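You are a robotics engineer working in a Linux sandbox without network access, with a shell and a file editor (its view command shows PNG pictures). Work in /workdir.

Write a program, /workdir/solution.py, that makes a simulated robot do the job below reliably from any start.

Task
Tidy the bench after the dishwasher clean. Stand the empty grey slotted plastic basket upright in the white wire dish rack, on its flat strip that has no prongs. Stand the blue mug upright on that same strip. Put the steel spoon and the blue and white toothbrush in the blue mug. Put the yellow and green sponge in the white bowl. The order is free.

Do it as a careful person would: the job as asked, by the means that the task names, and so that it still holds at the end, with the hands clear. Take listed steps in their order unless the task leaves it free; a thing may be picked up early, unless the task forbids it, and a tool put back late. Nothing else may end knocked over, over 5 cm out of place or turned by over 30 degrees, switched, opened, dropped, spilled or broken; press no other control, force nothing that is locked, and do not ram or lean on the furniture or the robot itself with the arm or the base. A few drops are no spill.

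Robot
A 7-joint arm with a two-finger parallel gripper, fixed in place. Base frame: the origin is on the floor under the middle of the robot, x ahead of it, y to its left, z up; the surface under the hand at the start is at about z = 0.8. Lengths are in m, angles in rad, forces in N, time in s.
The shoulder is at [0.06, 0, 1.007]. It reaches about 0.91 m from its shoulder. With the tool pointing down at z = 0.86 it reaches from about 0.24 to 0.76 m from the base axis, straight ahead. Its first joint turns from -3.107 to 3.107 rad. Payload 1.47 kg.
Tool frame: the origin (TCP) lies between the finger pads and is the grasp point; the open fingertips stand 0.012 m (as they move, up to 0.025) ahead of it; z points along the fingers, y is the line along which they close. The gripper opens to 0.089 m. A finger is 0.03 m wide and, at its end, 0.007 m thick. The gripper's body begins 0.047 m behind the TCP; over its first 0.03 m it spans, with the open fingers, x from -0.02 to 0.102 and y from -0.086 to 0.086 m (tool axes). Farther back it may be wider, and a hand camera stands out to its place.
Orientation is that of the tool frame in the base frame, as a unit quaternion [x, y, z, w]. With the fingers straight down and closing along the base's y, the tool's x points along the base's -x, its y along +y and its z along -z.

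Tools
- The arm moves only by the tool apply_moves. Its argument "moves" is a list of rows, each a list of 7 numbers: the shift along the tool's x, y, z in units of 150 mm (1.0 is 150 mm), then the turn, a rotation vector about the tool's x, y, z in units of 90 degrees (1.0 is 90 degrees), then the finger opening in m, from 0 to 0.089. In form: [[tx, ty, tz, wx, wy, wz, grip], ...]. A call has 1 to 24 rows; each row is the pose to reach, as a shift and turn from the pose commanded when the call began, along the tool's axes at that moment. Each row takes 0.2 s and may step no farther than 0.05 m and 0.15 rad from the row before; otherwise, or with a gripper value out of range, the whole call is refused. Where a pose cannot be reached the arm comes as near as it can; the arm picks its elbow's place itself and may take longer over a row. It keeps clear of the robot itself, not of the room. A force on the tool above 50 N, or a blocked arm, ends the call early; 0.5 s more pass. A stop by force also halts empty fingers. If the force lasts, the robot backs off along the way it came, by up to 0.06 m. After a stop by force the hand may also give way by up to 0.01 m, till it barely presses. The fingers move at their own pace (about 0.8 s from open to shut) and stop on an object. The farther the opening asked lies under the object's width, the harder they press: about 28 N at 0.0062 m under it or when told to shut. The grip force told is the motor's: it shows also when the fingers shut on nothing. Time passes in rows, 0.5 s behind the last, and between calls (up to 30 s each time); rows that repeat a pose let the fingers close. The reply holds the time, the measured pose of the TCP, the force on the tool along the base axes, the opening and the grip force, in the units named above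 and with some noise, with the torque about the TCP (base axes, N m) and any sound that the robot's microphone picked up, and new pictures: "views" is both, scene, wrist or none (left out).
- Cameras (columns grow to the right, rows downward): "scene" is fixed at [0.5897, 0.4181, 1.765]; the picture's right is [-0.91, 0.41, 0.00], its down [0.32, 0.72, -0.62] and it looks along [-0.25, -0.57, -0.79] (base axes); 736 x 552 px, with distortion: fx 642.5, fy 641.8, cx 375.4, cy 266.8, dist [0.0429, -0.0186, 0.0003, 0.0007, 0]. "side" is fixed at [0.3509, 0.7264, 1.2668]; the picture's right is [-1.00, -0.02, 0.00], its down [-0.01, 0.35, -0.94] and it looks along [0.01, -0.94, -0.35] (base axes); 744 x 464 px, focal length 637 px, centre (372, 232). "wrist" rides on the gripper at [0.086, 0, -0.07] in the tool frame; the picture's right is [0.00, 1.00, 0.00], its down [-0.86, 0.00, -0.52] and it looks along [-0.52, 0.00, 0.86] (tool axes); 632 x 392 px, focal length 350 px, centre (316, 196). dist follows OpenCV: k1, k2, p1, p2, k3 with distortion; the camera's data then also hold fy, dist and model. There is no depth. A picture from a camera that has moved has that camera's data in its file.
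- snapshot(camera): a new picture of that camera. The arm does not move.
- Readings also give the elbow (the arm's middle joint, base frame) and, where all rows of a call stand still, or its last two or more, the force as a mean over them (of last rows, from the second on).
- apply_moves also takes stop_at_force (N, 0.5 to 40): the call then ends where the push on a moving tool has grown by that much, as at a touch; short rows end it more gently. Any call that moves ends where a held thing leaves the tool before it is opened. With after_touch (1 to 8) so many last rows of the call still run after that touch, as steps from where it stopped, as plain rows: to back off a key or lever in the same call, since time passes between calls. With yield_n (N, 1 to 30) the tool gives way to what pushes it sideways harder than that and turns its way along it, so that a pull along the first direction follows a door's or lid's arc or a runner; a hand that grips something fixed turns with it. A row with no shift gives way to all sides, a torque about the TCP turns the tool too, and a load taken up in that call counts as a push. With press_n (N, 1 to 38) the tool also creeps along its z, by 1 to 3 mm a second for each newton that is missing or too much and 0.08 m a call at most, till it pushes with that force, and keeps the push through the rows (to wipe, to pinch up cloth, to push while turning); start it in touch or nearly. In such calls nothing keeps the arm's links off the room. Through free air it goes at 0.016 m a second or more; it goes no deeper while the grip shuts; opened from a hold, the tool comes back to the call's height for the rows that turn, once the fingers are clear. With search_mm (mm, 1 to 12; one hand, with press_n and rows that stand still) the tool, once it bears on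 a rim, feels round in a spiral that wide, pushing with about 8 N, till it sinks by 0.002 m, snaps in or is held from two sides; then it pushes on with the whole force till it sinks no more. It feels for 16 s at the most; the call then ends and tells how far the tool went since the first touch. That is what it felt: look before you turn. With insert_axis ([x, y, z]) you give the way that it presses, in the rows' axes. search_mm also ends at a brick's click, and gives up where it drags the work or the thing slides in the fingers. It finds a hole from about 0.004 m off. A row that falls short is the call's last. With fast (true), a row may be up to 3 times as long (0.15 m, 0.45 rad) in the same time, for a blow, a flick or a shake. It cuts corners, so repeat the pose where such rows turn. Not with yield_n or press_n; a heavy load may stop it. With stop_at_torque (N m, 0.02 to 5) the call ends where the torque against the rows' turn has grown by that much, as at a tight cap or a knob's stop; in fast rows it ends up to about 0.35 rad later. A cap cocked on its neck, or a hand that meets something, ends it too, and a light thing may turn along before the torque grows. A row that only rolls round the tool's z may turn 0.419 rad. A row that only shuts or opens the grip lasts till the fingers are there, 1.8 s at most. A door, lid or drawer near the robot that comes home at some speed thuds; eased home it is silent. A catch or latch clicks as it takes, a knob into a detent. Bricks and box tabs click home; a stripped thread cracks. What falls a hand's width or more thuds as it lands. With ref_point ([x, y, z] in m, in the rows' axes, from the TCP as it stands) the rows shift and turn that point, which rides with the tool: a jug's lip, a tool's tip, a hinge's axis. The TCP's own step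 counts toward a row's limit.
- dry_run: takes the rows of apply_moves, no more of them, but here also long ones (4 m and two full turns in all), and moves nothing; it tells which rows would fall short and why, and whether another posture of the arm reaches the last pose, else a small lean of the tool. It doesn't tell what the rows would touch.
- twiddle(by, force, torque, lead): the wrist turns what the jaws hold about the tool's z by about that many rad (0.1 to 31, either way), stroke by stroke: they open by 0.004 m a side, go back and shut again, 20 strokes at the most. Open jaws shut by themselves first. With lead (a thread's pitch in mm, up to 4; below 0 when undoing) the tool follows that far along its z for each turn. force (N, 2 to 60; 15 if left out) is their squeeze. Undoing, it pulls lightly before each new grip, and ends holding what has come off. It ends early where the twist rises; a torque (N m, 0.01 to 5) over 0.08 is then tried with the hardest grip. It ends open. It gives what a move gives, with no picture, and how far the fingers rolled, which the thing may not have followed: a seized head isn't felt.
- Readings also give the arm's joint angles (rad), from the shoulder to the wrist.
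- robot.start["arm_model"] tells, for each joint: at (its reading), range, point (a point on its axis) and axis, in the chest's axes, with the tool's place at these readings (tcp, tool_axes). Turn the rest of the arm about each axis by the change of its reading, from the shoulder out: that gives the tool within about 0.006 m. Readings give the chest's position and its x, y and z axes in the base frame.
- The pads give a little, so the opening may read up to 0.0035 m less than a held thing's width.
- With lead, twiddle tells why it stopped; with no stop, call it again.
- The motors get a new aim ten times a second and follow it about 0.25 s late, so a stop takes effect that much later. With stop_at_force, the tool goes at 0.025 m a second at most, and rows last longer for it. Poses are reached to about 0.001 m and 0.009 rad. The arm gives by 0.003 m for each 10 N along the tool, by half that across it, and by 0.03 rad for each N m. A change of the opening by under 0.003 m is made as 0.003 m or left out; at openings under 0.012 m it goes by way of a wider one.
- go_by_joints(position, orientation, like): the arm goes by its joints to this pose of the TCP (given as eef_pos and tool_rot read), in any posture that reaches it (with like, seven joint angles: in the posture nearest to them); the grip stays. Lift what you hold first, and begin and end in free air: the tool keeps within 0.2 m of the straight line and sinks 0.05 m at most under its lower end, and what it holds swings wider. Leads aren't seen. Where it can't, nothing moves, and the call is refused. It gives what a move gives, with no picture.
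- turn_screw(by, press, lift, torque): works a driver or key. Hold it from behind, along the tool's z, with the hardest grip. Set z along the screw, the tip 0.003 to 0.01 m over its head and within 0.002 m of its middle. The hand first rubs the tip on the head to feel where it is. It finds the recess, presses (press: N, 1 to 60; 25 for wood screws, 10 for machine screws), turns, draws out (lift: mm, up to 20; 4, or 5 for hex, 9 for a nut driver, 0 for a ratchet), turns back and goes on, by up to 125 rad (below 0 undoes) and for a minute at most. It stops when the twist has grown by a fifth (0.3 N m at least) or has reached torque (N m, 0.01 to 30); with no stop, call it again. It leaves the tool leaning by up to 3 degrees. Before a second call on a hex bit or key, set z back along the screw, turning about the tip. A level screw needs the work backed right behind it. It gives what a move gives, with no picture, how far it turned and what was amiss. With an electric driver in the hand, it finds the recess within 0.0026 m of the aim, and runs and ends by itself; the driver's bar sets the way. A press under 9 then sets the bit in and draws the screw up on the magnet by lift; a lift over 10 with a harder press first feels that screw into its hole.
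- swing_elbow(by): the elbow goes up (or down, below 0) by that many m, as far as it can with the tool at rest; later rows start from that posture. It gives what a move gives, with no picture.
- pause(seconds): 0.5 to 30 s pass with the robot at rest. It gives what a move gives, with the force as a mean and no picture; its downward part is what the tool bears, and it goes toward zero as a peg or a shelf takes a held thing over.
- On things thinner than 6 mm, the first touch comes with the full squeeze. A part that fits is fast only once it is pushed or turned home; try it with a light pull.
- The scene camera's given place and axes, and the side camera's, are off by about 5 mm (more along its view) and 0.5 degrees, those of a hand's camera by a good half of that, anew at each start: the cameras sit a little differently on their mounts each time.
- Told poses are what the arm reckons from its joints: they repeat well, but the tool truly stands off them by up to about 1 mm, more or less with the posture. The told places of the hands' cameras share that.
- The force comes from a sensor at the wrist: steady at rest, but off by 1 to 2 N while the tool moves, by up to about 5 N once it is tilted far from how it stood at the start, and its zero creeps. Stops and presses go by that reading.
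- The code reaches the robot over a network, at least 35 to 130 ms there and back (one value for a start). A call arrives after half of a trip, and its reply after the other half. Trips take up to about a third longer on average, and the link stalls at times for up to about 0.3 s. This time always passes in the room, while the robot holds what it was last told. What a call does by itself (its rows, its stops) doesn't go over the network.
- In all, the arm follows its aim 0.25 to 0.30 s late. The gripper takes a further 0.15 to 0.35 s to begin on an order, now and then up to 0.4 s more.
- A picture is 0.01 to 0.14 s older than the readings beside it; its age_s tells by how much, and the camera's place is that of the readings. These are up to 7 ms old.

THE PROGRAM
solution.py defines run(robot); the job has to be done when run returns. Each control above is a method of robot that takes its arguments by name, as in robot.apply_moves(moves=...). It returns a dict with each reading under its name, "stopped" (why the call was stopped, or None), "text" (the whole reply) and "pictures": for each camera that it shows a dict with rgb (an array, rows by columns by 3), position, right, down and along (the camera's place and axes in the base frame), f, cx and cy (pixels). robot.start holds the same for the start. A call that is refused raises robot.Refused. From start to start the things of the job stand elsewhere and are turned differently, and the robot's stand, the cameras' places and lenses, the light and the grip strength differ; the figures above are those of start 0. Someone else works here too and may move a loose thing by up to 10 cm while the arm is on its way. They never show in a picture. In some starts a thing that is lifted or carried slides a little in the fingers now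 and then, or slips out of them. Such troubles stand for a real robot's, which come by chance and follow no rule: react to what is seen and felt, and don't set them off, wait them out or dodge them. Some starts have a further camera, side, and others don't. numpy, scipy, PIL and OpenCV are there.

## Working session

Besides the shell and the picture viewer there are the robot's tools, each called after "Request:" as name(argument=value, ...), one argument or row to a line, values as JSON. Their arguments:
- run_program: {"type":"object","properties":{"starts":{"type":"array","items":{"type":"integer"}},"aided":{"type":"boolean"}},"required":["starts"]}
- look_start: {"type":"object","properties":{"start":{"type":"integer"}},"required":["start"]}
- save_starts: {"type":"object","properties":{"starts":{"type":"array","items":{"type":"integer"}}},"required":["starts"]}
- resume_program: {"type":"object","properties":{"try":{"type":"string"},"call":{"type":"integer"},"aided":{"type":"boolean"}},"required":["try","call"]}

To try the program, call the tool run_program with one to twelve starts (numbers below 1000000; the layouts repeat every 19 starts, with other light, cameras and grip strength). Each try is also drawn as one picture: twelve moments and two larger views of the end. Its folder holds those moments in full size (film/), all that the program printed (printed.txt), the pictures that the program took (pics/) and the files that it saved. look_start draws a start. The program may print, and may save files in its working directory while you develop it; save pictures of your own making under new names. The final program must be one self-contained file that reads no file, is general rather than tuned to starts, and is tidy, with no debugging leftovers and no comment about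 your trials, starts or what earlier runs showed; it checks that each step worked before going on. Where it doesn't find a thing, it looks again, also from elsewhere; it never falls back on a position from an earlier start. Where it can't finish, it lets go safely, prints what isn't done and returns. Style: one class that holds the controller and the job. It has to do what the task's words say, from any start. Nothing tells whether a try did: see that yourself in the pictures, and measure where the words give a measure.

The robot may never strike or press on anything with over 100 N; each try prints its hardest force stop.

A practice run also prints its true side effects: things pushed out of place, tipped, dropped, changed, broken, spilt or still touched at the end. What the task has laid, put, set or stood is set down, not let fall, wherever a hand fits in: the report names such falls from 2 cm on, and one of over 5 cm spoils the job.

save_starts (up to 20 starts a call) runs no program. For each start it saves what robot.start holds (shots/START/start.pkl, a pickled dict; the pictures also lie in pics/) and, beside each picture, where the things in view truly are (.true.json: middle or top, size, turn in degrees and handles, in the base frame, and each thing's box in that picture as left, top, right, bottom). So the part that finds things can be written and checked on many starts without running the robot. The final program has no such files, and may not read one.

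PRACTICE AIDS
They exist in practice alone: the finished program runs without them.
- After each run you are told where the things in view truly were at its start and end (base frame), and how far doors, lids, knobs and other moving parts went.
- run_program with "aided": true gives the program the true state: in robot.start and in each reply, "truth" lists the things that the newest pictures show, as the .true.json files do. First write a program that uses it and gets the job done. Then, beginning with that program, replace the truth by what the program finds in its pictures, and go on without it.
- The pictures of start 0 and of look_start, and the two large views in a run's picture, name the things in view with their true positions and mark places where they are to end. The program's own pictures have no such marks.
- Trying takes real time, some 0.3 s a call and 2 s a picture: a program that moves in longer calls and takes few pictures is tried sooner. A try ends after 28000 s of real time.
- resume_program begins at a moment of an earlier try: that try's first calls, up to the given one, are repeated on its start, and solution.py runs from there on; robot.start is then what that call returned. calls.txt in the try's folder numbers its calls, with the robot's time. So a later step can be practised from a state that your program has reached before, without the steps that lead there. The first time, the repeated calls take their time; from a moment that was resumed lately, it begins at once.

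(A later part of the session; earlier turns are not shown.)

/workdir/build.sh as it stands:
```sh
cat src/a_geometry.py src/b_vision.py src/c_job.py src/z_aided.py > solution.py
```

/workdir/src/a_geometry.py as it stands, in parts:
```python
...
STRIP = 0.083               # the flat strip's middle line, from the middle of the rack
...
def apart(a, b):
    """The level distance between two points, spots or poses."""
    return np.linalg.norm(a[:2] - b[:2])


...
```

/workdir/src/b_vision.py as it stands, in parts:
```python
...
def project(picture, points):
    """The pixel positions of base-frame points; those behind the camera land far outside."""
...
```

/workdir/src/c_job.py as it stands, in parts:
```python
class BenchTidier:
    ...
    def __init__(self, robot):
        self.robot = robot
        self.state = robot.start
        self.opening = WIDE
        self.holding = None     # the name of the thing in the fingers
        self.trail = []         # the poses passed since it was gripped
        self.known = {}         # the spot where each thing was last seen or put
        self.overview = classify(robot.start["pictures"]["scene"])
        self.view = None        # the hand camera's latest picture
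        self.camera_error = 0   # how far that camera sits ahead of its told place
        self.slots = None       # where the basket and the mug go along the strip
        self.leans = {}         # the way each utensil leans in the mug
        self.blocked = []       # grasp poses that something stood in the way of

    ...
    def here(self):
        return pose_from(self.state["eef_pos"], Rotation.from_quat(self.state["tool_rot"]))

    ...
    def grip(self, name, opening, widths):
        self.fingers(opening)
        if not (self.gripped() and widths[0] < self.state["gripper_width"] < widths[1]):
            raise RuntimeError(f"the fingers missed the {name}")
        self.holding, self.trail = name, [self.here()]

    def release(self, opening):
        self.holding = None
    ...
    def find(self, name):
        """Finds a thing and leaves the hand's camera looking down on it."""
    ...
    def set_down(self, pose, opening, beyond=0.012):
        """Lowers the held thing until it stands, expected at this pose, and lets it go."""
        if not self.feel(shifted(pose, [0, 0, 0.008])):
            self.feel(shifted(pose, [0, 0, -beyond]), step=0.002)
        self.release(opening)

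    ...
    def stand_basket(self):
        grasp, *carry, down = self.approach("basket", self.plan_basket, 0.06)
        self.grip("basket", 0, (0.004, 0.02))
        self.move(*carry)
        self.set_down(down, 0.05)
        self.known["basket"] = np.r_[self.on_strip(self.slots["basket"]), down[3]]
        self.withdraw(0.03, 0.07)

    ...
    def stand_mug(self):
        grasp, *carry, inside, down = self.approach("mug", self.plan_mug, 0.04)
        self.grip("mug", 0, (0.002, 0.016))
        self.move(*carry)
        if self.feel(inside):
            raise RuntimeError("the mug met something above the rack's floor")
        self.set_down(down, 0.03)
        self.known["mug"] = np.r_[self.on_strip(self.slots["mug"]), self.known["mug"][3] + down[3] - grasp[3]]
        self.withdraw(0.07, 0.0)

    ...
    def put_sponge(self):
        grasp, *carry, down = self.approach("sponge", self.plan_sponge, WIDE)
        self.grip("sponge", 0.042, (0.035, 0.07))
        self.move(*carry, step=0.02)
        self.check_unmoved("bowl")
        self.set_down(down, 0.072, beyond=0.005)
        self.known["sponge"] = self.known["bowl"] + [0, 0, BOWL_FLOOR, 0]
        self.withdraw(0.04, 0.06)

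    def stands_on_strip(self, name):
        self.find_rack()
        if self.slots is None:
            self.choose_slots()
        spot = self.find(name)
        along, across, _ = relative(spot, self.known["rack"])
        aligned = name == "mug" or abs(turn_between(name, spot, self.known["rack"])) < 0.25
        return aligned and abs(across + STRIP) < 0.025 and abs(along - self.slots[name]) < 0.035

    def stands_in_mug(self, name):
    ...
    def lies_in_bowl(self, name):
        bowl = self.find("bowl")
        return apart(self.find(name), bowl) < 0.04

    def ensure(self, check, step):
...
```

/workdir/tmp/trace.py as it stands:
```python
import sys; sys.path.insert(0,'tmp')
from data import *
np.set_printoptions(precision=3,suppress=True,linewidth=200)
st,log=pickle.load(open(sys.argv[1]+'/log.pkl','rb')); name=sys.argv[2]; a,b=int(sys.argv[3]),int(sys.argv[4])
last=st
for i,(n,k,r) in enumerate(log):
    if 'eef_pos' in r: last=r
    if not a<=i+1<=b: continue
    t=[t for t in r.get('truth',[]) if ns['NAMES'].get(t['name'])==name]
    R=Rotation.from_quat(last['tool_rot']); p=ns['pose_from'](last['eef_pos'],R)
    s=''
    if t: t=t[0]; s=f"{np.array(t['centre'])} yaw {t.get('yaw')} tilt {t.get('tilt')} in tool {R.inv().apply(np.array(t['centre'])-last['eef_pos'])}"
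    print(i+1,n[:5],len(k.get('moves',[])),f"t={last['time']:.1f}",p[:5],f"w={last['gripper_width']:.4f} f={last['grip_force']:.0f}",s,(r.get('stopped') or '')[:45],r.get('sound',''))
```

View /workdir/tmp/a.jpg

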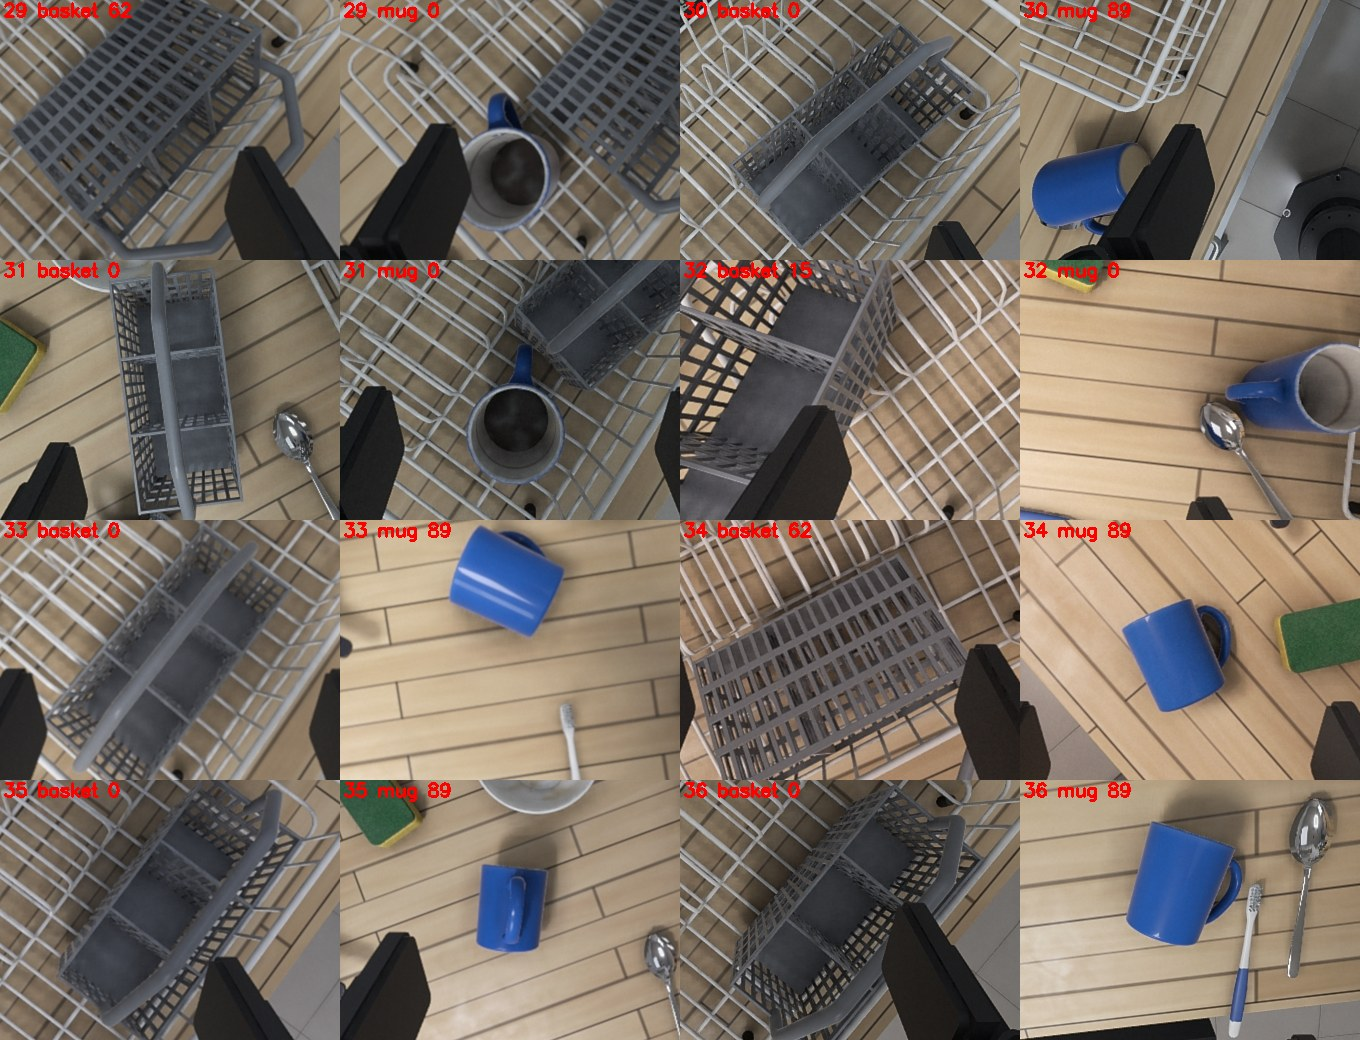

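```bash
cd /workdir && python3 - <<'E'
p='src/c_job.py'; s=open(p).read()
def rep(a,b):
    global s
    assert s.count(a)==1,(a,s.count(a))
    s=s.replace(a,b)
rep('''        self.blocked = [] ''','''        self.delivered = set()  # the things that the hand has set down at their places
        self.blocked = [] ''')
rep('''        self.holding, self.trail = name, [self.here()]
''','''        self.holding, self.trail = name, [self.here()]
        self.delivered.discard(name)
''')
rep('''        self.set_down(down, 0.05)
''','''        self.set_down(down, 0.05)
        self.delivered.add("basket")
''')
rep('''        self.set_down(down, 0.03)
''','''        self.set_down(down, 0.03)
        self.delivered.add("mug")
''')
rep('''        self.set_down(down, 0.072, beyond=0.005)
''','''        self.set_down(down, 0.072, beyond=0.005)
        self.delivered.add("sponge")
''')
rep('''        return aligned and abs(across + STRIP) < 0.025 and abs(along - self.slots[name]) < 0.035
''','''        return name in self.delivered and aligned and abs(across + STRIP) < 0.025 and abs(along - self.slots[name]) < 0.035
''')
rep('''        return apart(self.find(name), bowl) < 0.04
''','''        return apart(self.find(name), bowl) < 0.04 and name in self.delivered
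''')
open(p,'w').write(s)
E
sh build.sh; python3 -c "import solution"
```

```text
(no output)
```

Request:
run_program(
  starts=[37,38,39,40,41,42,43,44,45,46,47,48],
  aided=true,
)

```text
start 37: the program ran to its end; ended at 368 s after 222 calls; force stops 0; side effects: none; picture: runs/010_start37/film.png
truly, at the start (base frame, m): cutlery basket middle [0.529, -0.252, 0.891], turned -95.0 degrees; drainer top [0.407, -0.62, 0.824], turned -90.0 degrees; used mug middle [0.352, 0.038, 0.847], turned 55.0 degrees; spoon middle [0.369, -0.316, 0.809], turned -4.0 degrees; toothbrush middle [0.288, -0.123, 0.808], turned 14.0 degrees; sponge middle [0.581, -0.067, 0.816]; used cereal bowl middle [0.72, -0.26, 0.834], turned -90.0 degrees; dish rack middle [0.49, -0.62, 0.863], turned -90.0 degrees
truly, at the end (base frame, m): cutlery basket middle [0.405, -0.663, 0.915], turned -180.0 degrees; drainer top [0.407, -0.62, 0.824], turned -90.0 degrees; used mug middle [0.415, -0.484, 0.871], turned -52.0 degrees; spoon middle [0.416, -0.494, 0.908], turned 103.0 degrees; toothbrush middle [0.401, -0.477, 0.92], turned -101.0 degrees; sponge middle [0.718, -0.26, 0.841]; used cereal bowl middle [0.72, -0.26, 0.834], turned -90.0 degrees; measuring cup middle [0.574, 0.107, 0.828], turned -125.0 degrees
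truly, parts that move: kitchen scale tare button slides from 0 (shut) to 2 (open) mm: -0 at the start, -0 to -0 on the way, -0 at the end; spray bottle trigger turns from 0 (shut) to 20 (open) degrees: -0 at the start, -0 to -0 on the way, -0 at the end; left bench drawer slides from 0 (shut) to 420 (open) mm: 0 at the start, 0 to 0 on the way, 0 at the end; right bench drawer slides from 0 (shut) to 420 (open) mm: 0 at the start, 0 to 0 on the way, 0 at the end

start 38: the program ran to its end; ended at 309 s after 175 calls; force stops 0; side effects: none; picture: runs/010_start38/film.png
truly, at the start (base frame, m): cutlery basket middle [0.529, -0.202, 0.891], turned -95.0 degrees; drainer top [0.407, -0.57, 0.824], turned -90.0 degrees; used mug middle [0.349, 0.114, 0.847], turned -55.0 degrees; spoon middle [0.369, -0.266, 0.809], turned -4.0 degrees; toothbrush middle [0.309, -0.174, 0.808], turned -27.0 degrees; sponge middle [0.558, -0.043, 0.816]; used cereal bowl middle [0.718, -0.065, 0.834], turned 175.0 degrees
truly, at the end (base frame, m): cutlery basket middle [0.404, -0.614, 0.915], turned 180.0 degrees; drainer top [0.407, -0.57, 0.824], turned -90.0 degrees; used mug middle [0.414, -0.442, 0.871], turned -65.0 degrees; spoon middle [0.398, -0.451, 0.907], turned 76.0 degrees; toothbrush middle [0.402, -0.436, 0.919], turned -102.0 degrees; sponge middle [0.714, -0.064, 0.841]; used cereal bowl middle [0.718, -0.065, 0.834], turned 175.0 degrees; measuring cup middle [0.574, 0.157, 0.828], turned -125.0 degrees; lid middle [0.87, -0.1, 1.027], turned -90.0 degrees; mug middle [0.83, -0.15, 1.427], turned -140.0 degrees
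truly, parts that move: kitchen scale tare button slides from 0 (shut) to 2 (open) mm: -0 at the start, -0 to -0 on the way, -0 at the end; spray bottle trigger turns from 0 (shut) to 20 (open) degrees: -0 at the start, -0 to -0 on the way, -0 at the end

start 39: the program ran to its end; ended at 308 s after 182 calls; force stops 0; side effects: none; picture: runs/010_start39/film.png
truly, at the start (base frame, m): cutlery basket middle [0.587, 0.302, 0.891], turned -50.0 degrees; drainer top [0.761, -0.044, 0.824], turned -45.0 degrees; used mug middle [0.22, 0.321, 0.847], turned -85.0 degrees; spoon middle [0.52, 0.144, 0.809], turned 41.0 degrees; toothbrush middle [0.386, 0.184, 0.808], turned -44.0 degrees; sponge middle [0.534, 0.523, 0.816]; used cereal bowl middle [0.726, 0.466, 0.834], turned -45.0 degrees
truly, at the end (base frame, m): cutlery basket middle [0.791, -0.069, 0.915], turned -135.0 degrees; drainer top [0.761, -0.044, 0.824], turned -45.0 degrees; used mug middle [0.678, 0.054, 0.871], turned -24.0 degrees; spoon middle [0.68, 0.041, 0.907], turned 131.0 degrees; toothbrush middle [0.679, 0.061, 0.916], turned -32.0 degrees; sponge middle [0.724, 0.468, 0.841]; used cereal bowl middle [0.726, 0.466, 0.834], turned -45.0 degrees
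truly, parts that move: kitchen scale tare button slides from 0 (shut) to 2 (open) mm: -0 at the start, -0 to -0 on the way, -0 at the end; spray bottle trigger turns from 0 (shut) to 20 (open) degrees: -0 at the start, -0 to -0 on the way, -0 at the end

start 40: the program ran to its end; ended at 536 s after 306 calls; force stops 0; side effects: none; picture: runs/010_start40/film.png
truly, at the start (base frame, m): cutlery basket middle [0.623, 0.337, 0.891], turned -50.0 degrees; drainer top [0.797, -0.009, 0.824], turned -45.0 degrees; used mug middle [0.281, 0.442, 0.847], turned -5.0 degrees; spoon middle [0.555, 0.179, 0.809], turned 41.0 degrees; toothbrush middle [0.451, 0.204, 0.808], turned 71.0 degrees; sponge middle [0.578, 0.451, 0.816]; used cereal bowl middle [0.763, 0.467, 0.834], turned -45.0 degrees
truly, at the end (base frame, m): cutlery basket middle [0.826, -0.038, 0.915], turned -135.0 degrees; drainer top [0.797, -0.009, 0.824], turned -45.0 degrees; used mug middle [0.711, 0.084, 0.871], turned -26.0 degrees; spoon middle [0.708, 0.069, 0.907], turned 124.0 degrees; toothbrush middle [0.703, 0.087, 0.919], turned -40.0 degrees; sponge middle [0.769, 0.469, 0.841]; used cereal bowl middle [0.763, 0.467, 0.834], turned -45.0 degrees
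truly, parts that move: spray bottle trigger turns from 0 (shut) to 20 (open) degrees: -0 at the start, -0 to -0 on the way, -0 at the end; left bench drawer slides from 0 (shut) to 420 (open) mm: 0 at the start, 0 to 0 on the way, 0 at the end; kitchen scale tare button slides from 0 (shut) to 2 (open) mm: -0 at the start, -0 to -0 on the way, -0 at the end; right bench drawer slides from 0 (shut) to 420 (open) mm: 0 at the start, 0 to 0 on the way, 0 at the end

start 41: the program ran to its end; ended at 303 s after 173 calls; force stops 0; side effects: none; picture: runs/010_start41/film.png
truly, at the start (base frame, m): cutlery basket middle [0.552, 0.337, 0.891], turned -50.0 degrees; drainer top [0.726, -0.009, 0.824], turned -45.0 degrees; used mug middle [0.201, 0.445, 0.847], turned -97.0 degrees; spoon middle [0.484, 0.179, 0.809], turned 41.0 degrees; toothbrush middle [0.376, 0.39, 0.808], turned 67.0 degrees; sponge middle [0.551, 0.556, 0.816]; used cereal bowl middle [0.693, 0.467, 0.834], turned -45.0 degrees; measuring cup middle [0.33, 0.623, 0.828], turned -80.0 degrees
truly, at the end (base frame, m): cutlery basket middle [0.756, -0.041, 0.915], turned -135.0 degrees; drainer top [0.726, -0.009, 0.824], turned -45.0 degrees; used mug middle [0.641, 0.088, 0.871], turned -17.0 degrees; spoon middle [0.636, 0.069, 0.907], turned 125.0 degrees; toothbrush middle [0.632, 0.088, 0.919], turned -40.0 degrees; sponge middle [0.687, 0.467, 0.842]; used cereal bowl middle [0.693, 0.467, 0.834], turned -45.0 degrees
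truly, parts that move: kitchen scale tare button slides from 0 (shut) to 2 (open) mm: -0 at the start, -0 to -0 on the way, -0 at the end; spray bottle trigger turns from 0 (shut) to 20 (open) degrees: -0 at the start, -0 to -0 on the way, -0 at the end; left bench drawer slides from 0 (shut) to 420 (open) mm: 0 at the start, 0 to 0 on the way, 0 at the end; right bench drawer slides from 0 (shut) to 420 (open) mm: 0 at the start, 0 to 0 on the way, 0 at the end

start 42: the program ran to its end; ended at 344 s after 193 calls; force stops 0; side effects: none; picture: runs/010_start42/film.png
truly, at the start (base frame, m): cutlery basket middle [0.529, -0.302, 0.891], turned -95.0 degrees; drainer top [0.407, -0.67, 0.824], turned -90.0 degrees; used mug middle [0.323, -0.04, 0.847], turned -75.0 degrees; spoon middle [0.369, -0.366, 0.809], turned -4.0 degrees; toothbrush middle [0.287, -0.189, 0.808], turned 11.0 degrees; sponge middle [0.586, -0.184, 0.816]; used cereal bowl middle [0.74, -0.229, 0.834], turned -83.0 degrees
truly, at the end (base frame, m): cutlery basket middle [0.406, -0.712, 0.915], turned -180.0 degrees; drainer top [0.407, -0.67, 0.824], turned -90.0 degrees; used mug middle [0.414, -0.545, 0.871], turned -65.0 degrees; spoon middle [0.401, -0.555, 0.907], turned 77.0 degrees; toothbrush middle [0.407, -0.54, 0.919], turned -97.0 degrees; sponge middle [0.741, -0.228, 0.841]; used cereal bowl middle [0.74, -0.229, 0.834], turned -83.0 degrees; measuring cup middle [0.574, 0.057, 0.828], turned -125.0 degrees; baking soda lid middle [0.8, 0.08, 0.895], turned -90.0 degrees
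truly, parts that move: spray bottle trigger turns from 0 (shut) to 20 (open) degrees: -0 at the start, -0 to -0 on the way, -0 at the end; left bench drawer slides from 0 (shut) to 420 (open) mm: 0 at the start, 0 to 0 on the way, 0 at the end; kitchen scale tare button slides from 0 (shut) to 2 (open) mm: -0 at the start, -0 to -0 on the way, -0 at the end; right bench drawer slides from 0 (shut) to 420 (open) mm: 0 at the start, 0 to 0 on the way, 0 at the end

start 43: the program ran to its end; ended at 304 s after 174 calls; force stops 0; side effects: none; picture: runs/010_start43/film.png
truly, at the start (base frame, m): cutlery basket middle [0.529, -0.252, 0.891], turned -95.0 degrees; drainer top [0.407, -0.62, 0.824], turned -90.0 degrees; used mug middle [0.385, 0.092, 0.847], turned -156.0 degrees; spoon middle [0.369, -0.316, 0.809], turned -4.0 degrees; toothbrush middle [0.324, -0.225, 0.808], turned 19.0 degrees; sponge middle [0.533, -0.118, 0.816]; used cereal bowl middle [0.72, -0.26, 0.834], turned -90.0 degrees
truly, at the end (base frame, m): cutlery basket middle [0.406, -0.663, 0.915], turned 180.0 degrees; drainer top [0.407, -0.62, 0.824], turned -90.0 degrees; used mug middle [0.413, -0.494, 0.871], turned -73.0 degrees; spoon middle [0.403, -0.503, 0.907], turned 78.0 degrees; toothbrush middle [0.41, -0.488, 0.918], turned -93.0 degrees; sponge middle [0.717, -0.258, 0.841]; used cereal bowl middle [0.72, -0.26, 0.834], turned -90.0 degrees; measuring cup middle [0.574, 0.107, 0.828], turned -125.0 degrees
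truly, parts that move: kitchen scale tare button slides from 0 (shut) to 2 (open) mm: -0 at the start, -0 to -0 on the way, -0 at the end; spray bottle trigger turns from 0 (shut) to 20 (open) degrees: -0 at the start, -0 to -0 on the way, -0 at the end; left bench drawer slides from 0 (shut) to 420 (open) mm: 0 at the start, 0 to 0 on the way, 0 at the end; right bench drawer slides from 0 (shut) to 420 (open) mm: 0 at the start, 0 to 0 on the way, 0 at the end

start 44: the program ran to its end; ended at 311 s after 186 calls; force stops 0; side effects: none; picture: runs/010_start44/film.png
truly, at the start (base frame, m): cutlery basket middle [0.588, 0.302, 0.891], turned -50.0 degrees; drainer top [0.761, -0.044, 0.824], turned -45.0 degrees; used mug middle [0.334, 0.317, 0.847], turned -77.0 degrees; spoon middle [0.52, 0.144, 0.809], turned 41.0 degrees; toothbrush middle [0.42, 0.128, 0.808], turned 61.0 degrees; sponge middle [0.499, 0.339, 0.816]; used cereal bowl middle [0.756, 0.423, 0.834], turned -133.0 degrees; measuring cup middle [0.365, 0.588, 0.828], turned -80.0 degrees; baking soda lid middle [0.509, 0.764, 0.895], turned -45.0 degrees
truly, at the end (base frame, m): cutlery basket middle [0.791, -0.077, 0.915], turned -136.0 degrees; drainer top [0.761, -0.044, 0.824], turned -45.0 degrees; used mug middle [0.677, 0.045, 0.871], turned -27.0 degrees; spoon middle [0.67, 0.027, 0.907], turned 114.0 degrees; toothbrush middle [0.685, 0.054, 0.915], turned -33.0 degrees; sponge middle [0.756, 0.422, 0.841]; used cereal bowl middle [0.756, 0.423, 0.834], turned -133.0 degrees
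truly, parts that move: kitchen scale tare button slides from 0 (shut) to 2 (open) mm: -0 at the start, -0 to -0 on the way, -0 at the end; spray bottle trigger turns from 0 (shut) to 20 (open) degrees: -0 at the start, -0 to -0 on the way, -0 at the end; left bench drawer slides from 0 (shut) to 420 (open) mm: 0 at the start, 0 to 0 on the way, 0 at the end; right bench drawer slides from 0 (shut) to 420 (open) mm: 0 at the start, 0 to 0 on the way, 0 at the end

start 45: the program ran to its end; ended at 316 s after 171 calls; force stops 0; side effects: none; picture: runs/010_start45/film.png
truly, at the start (base frame, m): cutlery basket middle [0.552, 0.267, 0.891], turned -50.0 degrees; drainer top [0.726, -0.08, 0.824], turned -45.0 degrees; used mug middle [0.156, 0.396, 0.847], turned -11.0 degrees; spoon middle [0.484, 0.109, 0.809], turned 41.0 degrees; toothbrush middle [0.358, 0.151, 0.808], turned -139.0 degrees; sponge middle [0.551, 0.478, 0.816]; used cereal bowl middle [0.693, 0.396, 0.834], turned -45.0 degrees
truly, at the end (base frame, m): cutlery basket middle [0.757, -0.112, 0.915], turned -135.0 degrees; drainer top [0.726, -0.08, 0.824], turned -45.0 degrees; used mug middle [0.637, 0.02, 0.871], turned -29.0 degrees; spoon middle [0.628, 0.003, 0.907], turned 112.0 degrees; toothbrush middle [0.645, 0.029, 0.915], turned -33.0 degrees; sponge middle [0.688, 0.394, 0.842]; used cereal bowl middle [0.693, 0.396, 0.834], turned -45.0 degrees
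truly, parts that move: kitchen scale tare button slides from 0 (shut) to 2 (open) mm: -0 at the start, -0 to -0 on the way, -0 at the end; spray bottle trigger turns from 0 (shut) to 20 (open) degrees: -0 at the start, -0 to -0 on the way, -0 at the end; left bench drawer slides from 0 (shut) to 420 (open) mm: 0 at the start, 0 to 0 on the way, 0 at the end; right bench drawer slides from 0 (shut) to 420 (open) mm: 0 at the start, 0 to 0 on the way, 0 at the end

start 46: the program ran to its end; ended at 293 s after 166 calls; force stops 0; side effects: none; picture: runs/010_start46/film.png
truly, at the start (base frame, m): cutlery basket middle [0.529, -0.202, 0.891], turned -95.0 degrees; drainer top [0.407, -0.57, 0.824], turned -90.0 degrees; used mug middle [0.461, -0.054, 0.847], turned -162.0 degrees; spoon middle [0.369, -0.266, 0.809], turned -4.0 degrees; toothbrush middle [0.303, -0.094, 0.808], turned 87.0 degrees; sponge middle [0.607, -0.067, 0.816]; used cereal bowl middle [0.741, -0.22, 0.834], turned 178.0 degrees; dish rack middle [0.49, -0.57, 0.863], turned -90.0 degrees
truly, at the end (base frame, m): cutlery basket middle [0.406, -0.611, 0.915], turned 180.0 degrees; drainer top [0.407, -0.57, 0.824], turned -90.0 degrees; used mug middle [0.417, -0.433, 0.871], turned -71.0 degrees; spoon middle [0.389, -0.433, 0.907], turned 47.0 degrees; toothbrush middle [0.417, -0.439, 0.915], turned -104.0 degrees; sponge middle [0.742, -0.218, 0.841]; used cereal bowl middle [0.741, -0.22, 0.834], turned 178.0 degrees; measuring cup middle [0.574, 0.157, 0.828], turned -125.0 degrees; lid middle [0.87, -0.1, 1.027], turned -90.0 degrees; mug middle [0.83, -0.15, 1.427], turned -140.0 degrees
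truly, parts that move: kitchen scale tare button slides from 0 (shut) to 2 (open) mm: -0 at the start, -0 to -0 on the way, -0 at the end; spray bottle trigger turns from 0 (shut) to 20 (open) degrees: -0 at the start, -0 to -0 on the way, -0 at the end

start 47: the program ran to its end; ended at 598 s after 378 calls; force stops 0; side effects: none; picture: runs/010_start47/film.png
truly, at the start (base frame, m): cutlery basket middle [0.552, 0.337, 0.891], turned -50.0 degrees; drainer top [0.726, -0.009, 0.824], turned -45.0 degrees; used mug middle [0.307, 0.248, 0.847], turned 67.0 degrees; spoon middle [0.484, 0.179, 0.809], turned 41.0 degrees; toothbrush middle [0.396, 0.087, 0.808], turned -41.0 degrees; sponge middle [0.439, 0.487, 0.816]; used cereal bowl middle [0.665, 0.508, 0.834], turned 137.0 degrees; measuring cup middle [0.33, 0.623, 0.828], turned -80.0 degrees
truly, at the end (base frame, m): cutlery basket middle [0.756, -0.042, 0.915], turned -135.0 degrees; used mug middle [0.641, 0.088, 0.871], turned -12.0 degrees; spoon middle [0.642, 0.073, 0.908], turned 121.0 degrees; toothbrush middle [0.455, 0.087, 0.808], turned -33.0 degrees; sponge middle [0.662, 0.506, 0.841]; used cereal bowl middle [0.664, 0.507, 0.834], turned 137.0 degrees
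truly, parts that move: kitchen scale tare button slides from 0 (shut) to 2 (open) mm: -0 at the start, -0 to -0 on the way, -0 at the end; spray bottle trigger turns from 0 (shut) to 20 (open) degrees: -0 at the start, -0 to -0 on the way, -0 at the end; left bench drawer slides from 0 (shut) to 420 (open) mm: 0 at the start, 0 to 0 on the way, 0 at the end; right bench drawer slides from 0 (shut) to 420 (open) mm: 0 at the start, 0 to 0 on the way, 0 at the end

start 48: the program ran to its end; ended at 321 s after 174 calls; force stops 0; side effects: none; picture: runs/010_start48/film.png
truly, at the start (base frame, m): cutlery basket middle [0.623, 0.266, 0.891], turned -50.0 degrees; drainer top [0.797, -0.08, 0.824], turned -45.0 degrees; used mug middle [0.347, 0.302, 0.847], turned -154.0 degrees; spoon middle [0.555, 0.108, 0.809], turned 41.0 degrees; toothbrush middle [0.355, 0.136, 0.808], turned 134.0 degrees; sponge middle [0.538, 0.388, 0.816]; used cereal bowl middle [0.747, 0.439, 0.834], turned -133.0 degrees; measuring cup middle [0.401, 0.552, 0.828], turned -80.0 degrees
truly, at the end (base frame, m): cutlery basket middle [0.823, -0.109, 0.915], turned -135.0 degrees; drainer top [0.797, -0.08, 0.824], turned -45.0 degrees; used mug middle [0.713, 0.015, 0.871], turned -22.0 degrees; spoon middle [0.706, -0.004, 0.907], turned 117.0 degrees; toothbrush middle [0.706, 0.015, 0.919], turned -48.0 degrees; sponge middle [0.748, 0.441, 0.841]; used cereal bowl middle [0.747, 0.439, 0.834], turned -133.0 degrees
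truly, parts that move: spray bottle trigger turns from 0 (shut) to 20 (open) degrees: -0 at the start, -0 to -0 on the way, -0 at the end; left bench drawer slides from 0 (shut) to 420 (open) mm: 0 at the start, 0 to 0 on the way, 0 at the end; kitchen scale tare button slides from 0 (shut) to 2 (open) mm: -0 at the start, -0 to -0 on the way, -0 at the end; right bench drawer slides from 0 (shut) to 420 (open) mm: 0 at the start, 0 to 0 on the way, 0 at the end
```

```bash
cd /workdir; python3 tmp/report.py 'runs/010_*'; python3 tmp/inhand.py 'runs/010_*' | cut -c1-200 | grep -v "^runs.*[0-9]$" | grep -v -E "^   (spoon|basket) \[[0-9]+\] \+[0-9]+s \[[^]]*\] w(3|10) ?$"
```

```text
010_start37 t=368  b(43,-2,t0) m(-151,-4,t0) s(28,z0.908) t(8,z0.920) sp(2) F4
      [101 t=185] the spoon slipped from the fingers [ 0.5  -0.09  1.17 -0.92  1.4   0.02]
      [157 t=274] the toothbrush slipped from the fingers [ 0.47 -0.07  0.87 -0.72 -0.01 -0.  ]
010_start38 t=309  b(44,-3,t0) m(-145,-1,t0) s(27,z0.907) t(12,z0.919) sp(4) F4
010_start39 t=308  b(39,4,t0) m(-146,4,t0) s(28,z0.907) t(18,z0.916) sp(3) F4
010_start40 t=536  b(41,-0,t0) m(-145,-1,t0) s(27,z0.907) t(11,z0.919) sp(6) F5
      [129 t=243] the toothbrush slipped from the fingers [ 0.38  0.38  1.16  0.02  1.39 -0.01]
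      [154 t=285] the toothbrush slipped from the fingers [ 0.56  0.33  1.16 -0.3   1.4   0.01]
      [199 t=364] the toothbrush slipped from the fingers [ 0.59  0.26  1.16 -0.43  1.39  0.01]
      [224 t=403] the toothbrush slipped from the fingers [0.65 0.28 0.83 2.88 0.   0.  ]
010_start41 t=303  b(44,-1,t0) m(-145,-0,t0) s(28,z0.907) t(11,z0.919) sp(6) F3
010_start42 t=344  b(42,-1,t0) m(-142,-1,t0) s(28,z0.907) t(12,z0.919) sp(1) F4
010_start43 t=304  b(43,-1,t0) m(-144,0,t0) s(28,z0.907) t(12,z0.918) sp(4) F5
010_start44 t=311  b(45,-2,t0) m(-140,-2,t0) s(28,z0.907) t(25,z0.915) sp(1) F3
010_start45 t=316  b(45,-1,t0) m(-152,3,t0) s(27,z0.907) t(25,z0.915) sp(5) F3
010_start46 t=293  b(41,-1,t0) m(-155,4,t0) s(28,z0.907) t(25,z0.915) sp(2) F3
010_start47 t=598  b(45,-2,t0) m(-145,-2,t0) s(27,z0.908) t(167,z0.808) sp(2) F6
      [146 t=257] the fingers missed the toothbrush [ 0.47  0.05  0.83 -0.72  0.    0.18]
      [168 t=290] the fingers missed the toothbrush [ 0.47  0.06  0.83 -0.72 -0.    0.18]
      [190 t=323] the fingers missed the toothbrush [ 0.47  0.06  0.83 -0.68  0.    0.18]
      [212 t=356] the fingers missed the toothbrush [ 0.47  0.05  0.83 -0.74  0.    0.17]
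      [234 t=390] the fingers missed the toothbrush [ 0.47  0.05  0.83 -0.72 -0.    0.18]
      [281 t=451] the fingers missed the toothbrush [ 0.47  0.06  0.83 -0.73  0.    0.18]
      [303 t=484] the fingers missed the toothbrush [ 0.47  0.06  0.83 -0.73 -0.    0.18]
      [325 t=517] the fingers missed the toothbrush [ 0.47  0.06  0.83 -0.72 -0.    0.18]
      [347 t=551] the fingers missed the toothbrush [ 0.47  0.06  0.83 -0.69 -0.    0.26]
      [369 t=585] the fingers missed the toothbrush [ 0.47  0.06  0.83 -0.65 -0.    0.26]
      Not done: the toothbrush in the mug (the fingers missed the toothbrush).
010_start48 t=321  b(39,-2,t0) m(-144,0,t0) s(28,z0.907) t(13,z0.919) sp(2) F4
runs/010_start37 
   mug [42] +6s [-1. -1. 10.] w7 
   spoon SLIP [101] +7s z=1.17 None 
   toothbrush SLIP [157] +2s z=0.87 None
runs/010_start38 
   sponge [74] +5s [-0. -1.  4.] w44 [77] +11s [ 2.  0. -4.] w45
runs/010_start40 
   mug [42] +5s [-0. -1.  6.] w7 
   toothbrush SLIP [129] +5s z=1.16 thud 
   toothbrush SLIP [154] +7s z=1.16 thud 
   toothbrush SLIP [199] +8s z=1.16 thud
runs/010_start42 
   sponge [90] +9s [ 1. -0.  4.] w44 [93] +16s [ 1. -0. -4.] w44
runs/010_start43 
   toothbrush [139] +20s [ 0. -1. -4.] w10
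runs/010_start44 
runs/010_start45 
   sponge [72] +4s [ 0. -0.  4.] w44 [75] +11s [ 2.  0. -5.] w44 
runs/010_start46 
runs/010_start47 
   sponge [70] +4s [-1. -0.  4.] w44 [73] +11s [ 2. -0. -4.] w44 
runs/010_start48 
   sponge [72] +4s [-0. -0.  4.] w44
```

```bash
cd /workdir && sed -n '/match toothbrush 0.13/,$p' runs/010_start47/debug.txt | head -16 | cut -c1-130; python3 tmp/trace.py runs/010_start47 toothbrush 139 147 | cut -c1-170; python3 tmp/trace.py runs/010_start40 toothbrush 218 225 | cut -c1-200; python3 - <<'E'
import pickle,cv2,numpy as np
ims=[]
for run,lo,hi in (('010_start47',134,147),('010_start40',205,226)):
  st,log=pickle.load(open(f'runs/{run}/log.pkl','rb'))
  for i in range(lo,hi+1):
    n,k,r=log[i-1]
    for c,p in r.get('pictures',{}).items():
        im=p['rgb'][:,:,::-1]
        if c=='scene':
            import sys; sys.path.insert(0,'.'); from solution import project
            x,y=project(p,np.array(log[i-2][2]['eef_pos'])).astype(int); im=im[max(y-80,0):y+81,max(x-130,0):x+130]
        im=cv2.resize(im,(400,248),interpolation=cv2.INTER_AREA); cv2.putText(im,run[-2:]+':'+str(i),(3,16),0,.55,(0,0,255),2); ims.append(im)
while len(ims)%4: ims.append(ims[0]*0)
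cv2.imwrite('tmp/a.jpg',np.vstack([np.hstack(ims[i:i+4]) for i in range(0,len(ims),4)]),[1,88])
E
```

```text
[122 t=222] match toothbrush 0.13 1.01 [0.394 0.084 0.8   2.393] err 3mm -2deg z=1.10
[125 t=227] match toothbrush 0.13 1.02 [0.394 0.087 0.8   2.388] err 3mm -2deg z=0.94
[126 t=231] feel None False [0. 0. 0.] [0.1, 0.1, -0.4] 0.0315
[127 t=231] match toothbrush 0.13 0.70 [0.444 0.074 0.8   2.506] err 7mm 2deg z=0.88
[131 t=236] match toothbrush 0.13 0.99 [0.443 0.078 0.8   2.456] err 5mm -1deg z=1.10
[134 t=238] match toothbrush 0.13 1.02 [0.442 0.077 0.8   2.496] err 6mm 1deg z=1.10
[137 t=243] match toothbrush 0.13 1.02 [0.444 0.079 0.8   2.422] err 5mm -3deg z=0.95
[138 t=246] feel None False [-0.     0.001  0.001] [-0.1, 0.2, -0.1] 0.0324
[139 t=246] match toothbrush 0.13 1.02 [0.444 0.078 0.8   2.422] err 4mm -3deg z=0.88
[140 t=249] feel None False [ 0.     0.    -0.001] [-0.1, 0.1, -0.3] 0.0324
[141 t=251] feel None True [-0.    -0.     0.008] [-0.3, -0.1, 0.4] 0.0324
[144 t=255] feel None True [0.001 0.    0.007] [-0.2, 0.0, 0.0] 0.0177
[146 t=257] grip toothbrush 0.0 21.6
[146 t=257] TROUBLE the fingers missed the toothbrush | None [ 0.467  0.054  0.831 -0.72   0.001  0.18 ]
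[153 t=267] match mug 0.13 1.06 [0.623 0.091 0.824 6.087] err 1mm 1deg z=1.10
[156 t=270] match toothbrush 0.13 1.02 [0.446 0.079 0.8   2.439] err 3mm -2deg z=1.10
139 snaps 0 t=246.2 [ 0.46   0.048  0.878 -0.72  -0.001] w=0.0324 f=0 [0.448 0.079 0.808] yaw -38.0 tilt 0 in tool [-0.029 -0.003  0.072]  
140 apply 9 t=248.9 [ 0.466  0.054  0.834 -0.721  0.003] w=0.0324 f=0 [0.448 0.079 0.808] yaw -38.0 tilt 0 in tool [-0.03  -0.002  0.026]  
141 apply 9 t=250.6 [ 0.466  0.054  0.828 -0.721  0.004] w=0.0324 f=0 [0.448 0.079 0.808] yaw -38.0 tilt 0 in tool [-0.03  -0.003  0.021] stopped in row 6: the force on t
142 apply 1 t=251.5 [ 0.466  0.054  0.83  -0.72  -0.003] w=0.0324 f=0 [0.448 0.079 0.808] yaw -38.0 tilt 0 in tool [-0.03  -0.003  0.022]  
143 apply 3 t=253.3 [ 0.466  0.054  0.829 -0.72  -0.003] w=0.0177 f=0 [0.448 0.079 0.808] yaw -38.0 tilt 0 in tool [-0.03  -0.003  0.022]  
144 apply 7 t=254.7 [ 0.467  0.054  0.828 -0.72  -0.003] w=0.0177 f=0 [0.448 0.079 0.808] yaw -38.0 tilt 0 in tool [-0.03  -0.003  0.02 ] stopped in row 4: the force on t
145 apply 1 t=255.5 [ 0.465  0.054  0.829 -0.721  0.002] w=0.0177 f=0 [0.448 0.079 0.808] yaw -38.0 tilt 0 in tool [-0.029 -0.004  0.021]  
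146 apply 3 t=257.4 [ 0.467  0.054  0.831 -0.72   0.001] w=0.0000 f=22 [0.447 0.078 0.808] yaw -39.0 tilt 11 in tool [-0.031 -0.     0.024]  
147 snaps 0 t=257.4 [ 0.467  0.054  0.831 -0.72   0.001] w=0.0000 f=22 [0.447 0.078 0.808] yaw -39.0 tilt 11 in tool [-0.031 -0.     0.024]  
218 apply 14 t=394.6 [0.652 0.283 0.875 2.879 0.006] w=0.0316 f=0 [0.647 0.284 0.808] yaw -13.0 tilt 0 in tool [ 0.005 -0.     0.067]  
219 snaps 0 t=394.6 [0.652 0.283 0.875 2.879 0.006] w=0.0316 f=0 [0.647 0.284 0.808] yaw -13.0 tilt 0 in tool [ 0.005 -0.     0.067]  
220 apply 9 t=397.2 [ 0.652  0.283  0.831  2.879 -0.002] w=0.0316 f=0 [0.647 0.284 0.808] yaw -13.0 tilt 0 in tool [ 0.005 -0.     0.023]  
221 apply 10 t=399.2 [ 0.652  0.284  0.825  2.879 -0.002] w=0.0316 f=0 [0.647 0.284 0.808] yaw -13.0 tilt 0 in tool [ 0.005 -0.001  0.017] stopped in row 7: the force on the tool chang 
222 apply 1 t=400.0 [ 0.652  0.284  0.827  2.879 -0.004] w=0.0316 f=0 [0.647 0.284 0.808] yaw -13.0 tilt 0 in tool [ 0.005 -0.001  0.019]  
223 apply 3 t=401.6 [ 0.652  0.284  0.827  2.879 -0.004] w=0.0129 f=28 [0.647 0.285 0.808] yaw -13.0 tilt 1 in tool [ 0.005 -0.     0.019]  
224 apply 1 t=402.7 [0.652 0.284 0.835 2.879 0.002] w=0.0129 f=0 [0.647 0.285 0.817] yaw -13.0 tilt 1 in tool [ 0.005 -0.     0.018]  
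225 snaps 0 t=402.7 [0.652 0.284 0.835 2.879 0.002] w=0.0129 f=0 [0.647 0.285 0.816] yaw -13.0 tilt 1 in tool [ 0.005 -0.     0.019]  
```

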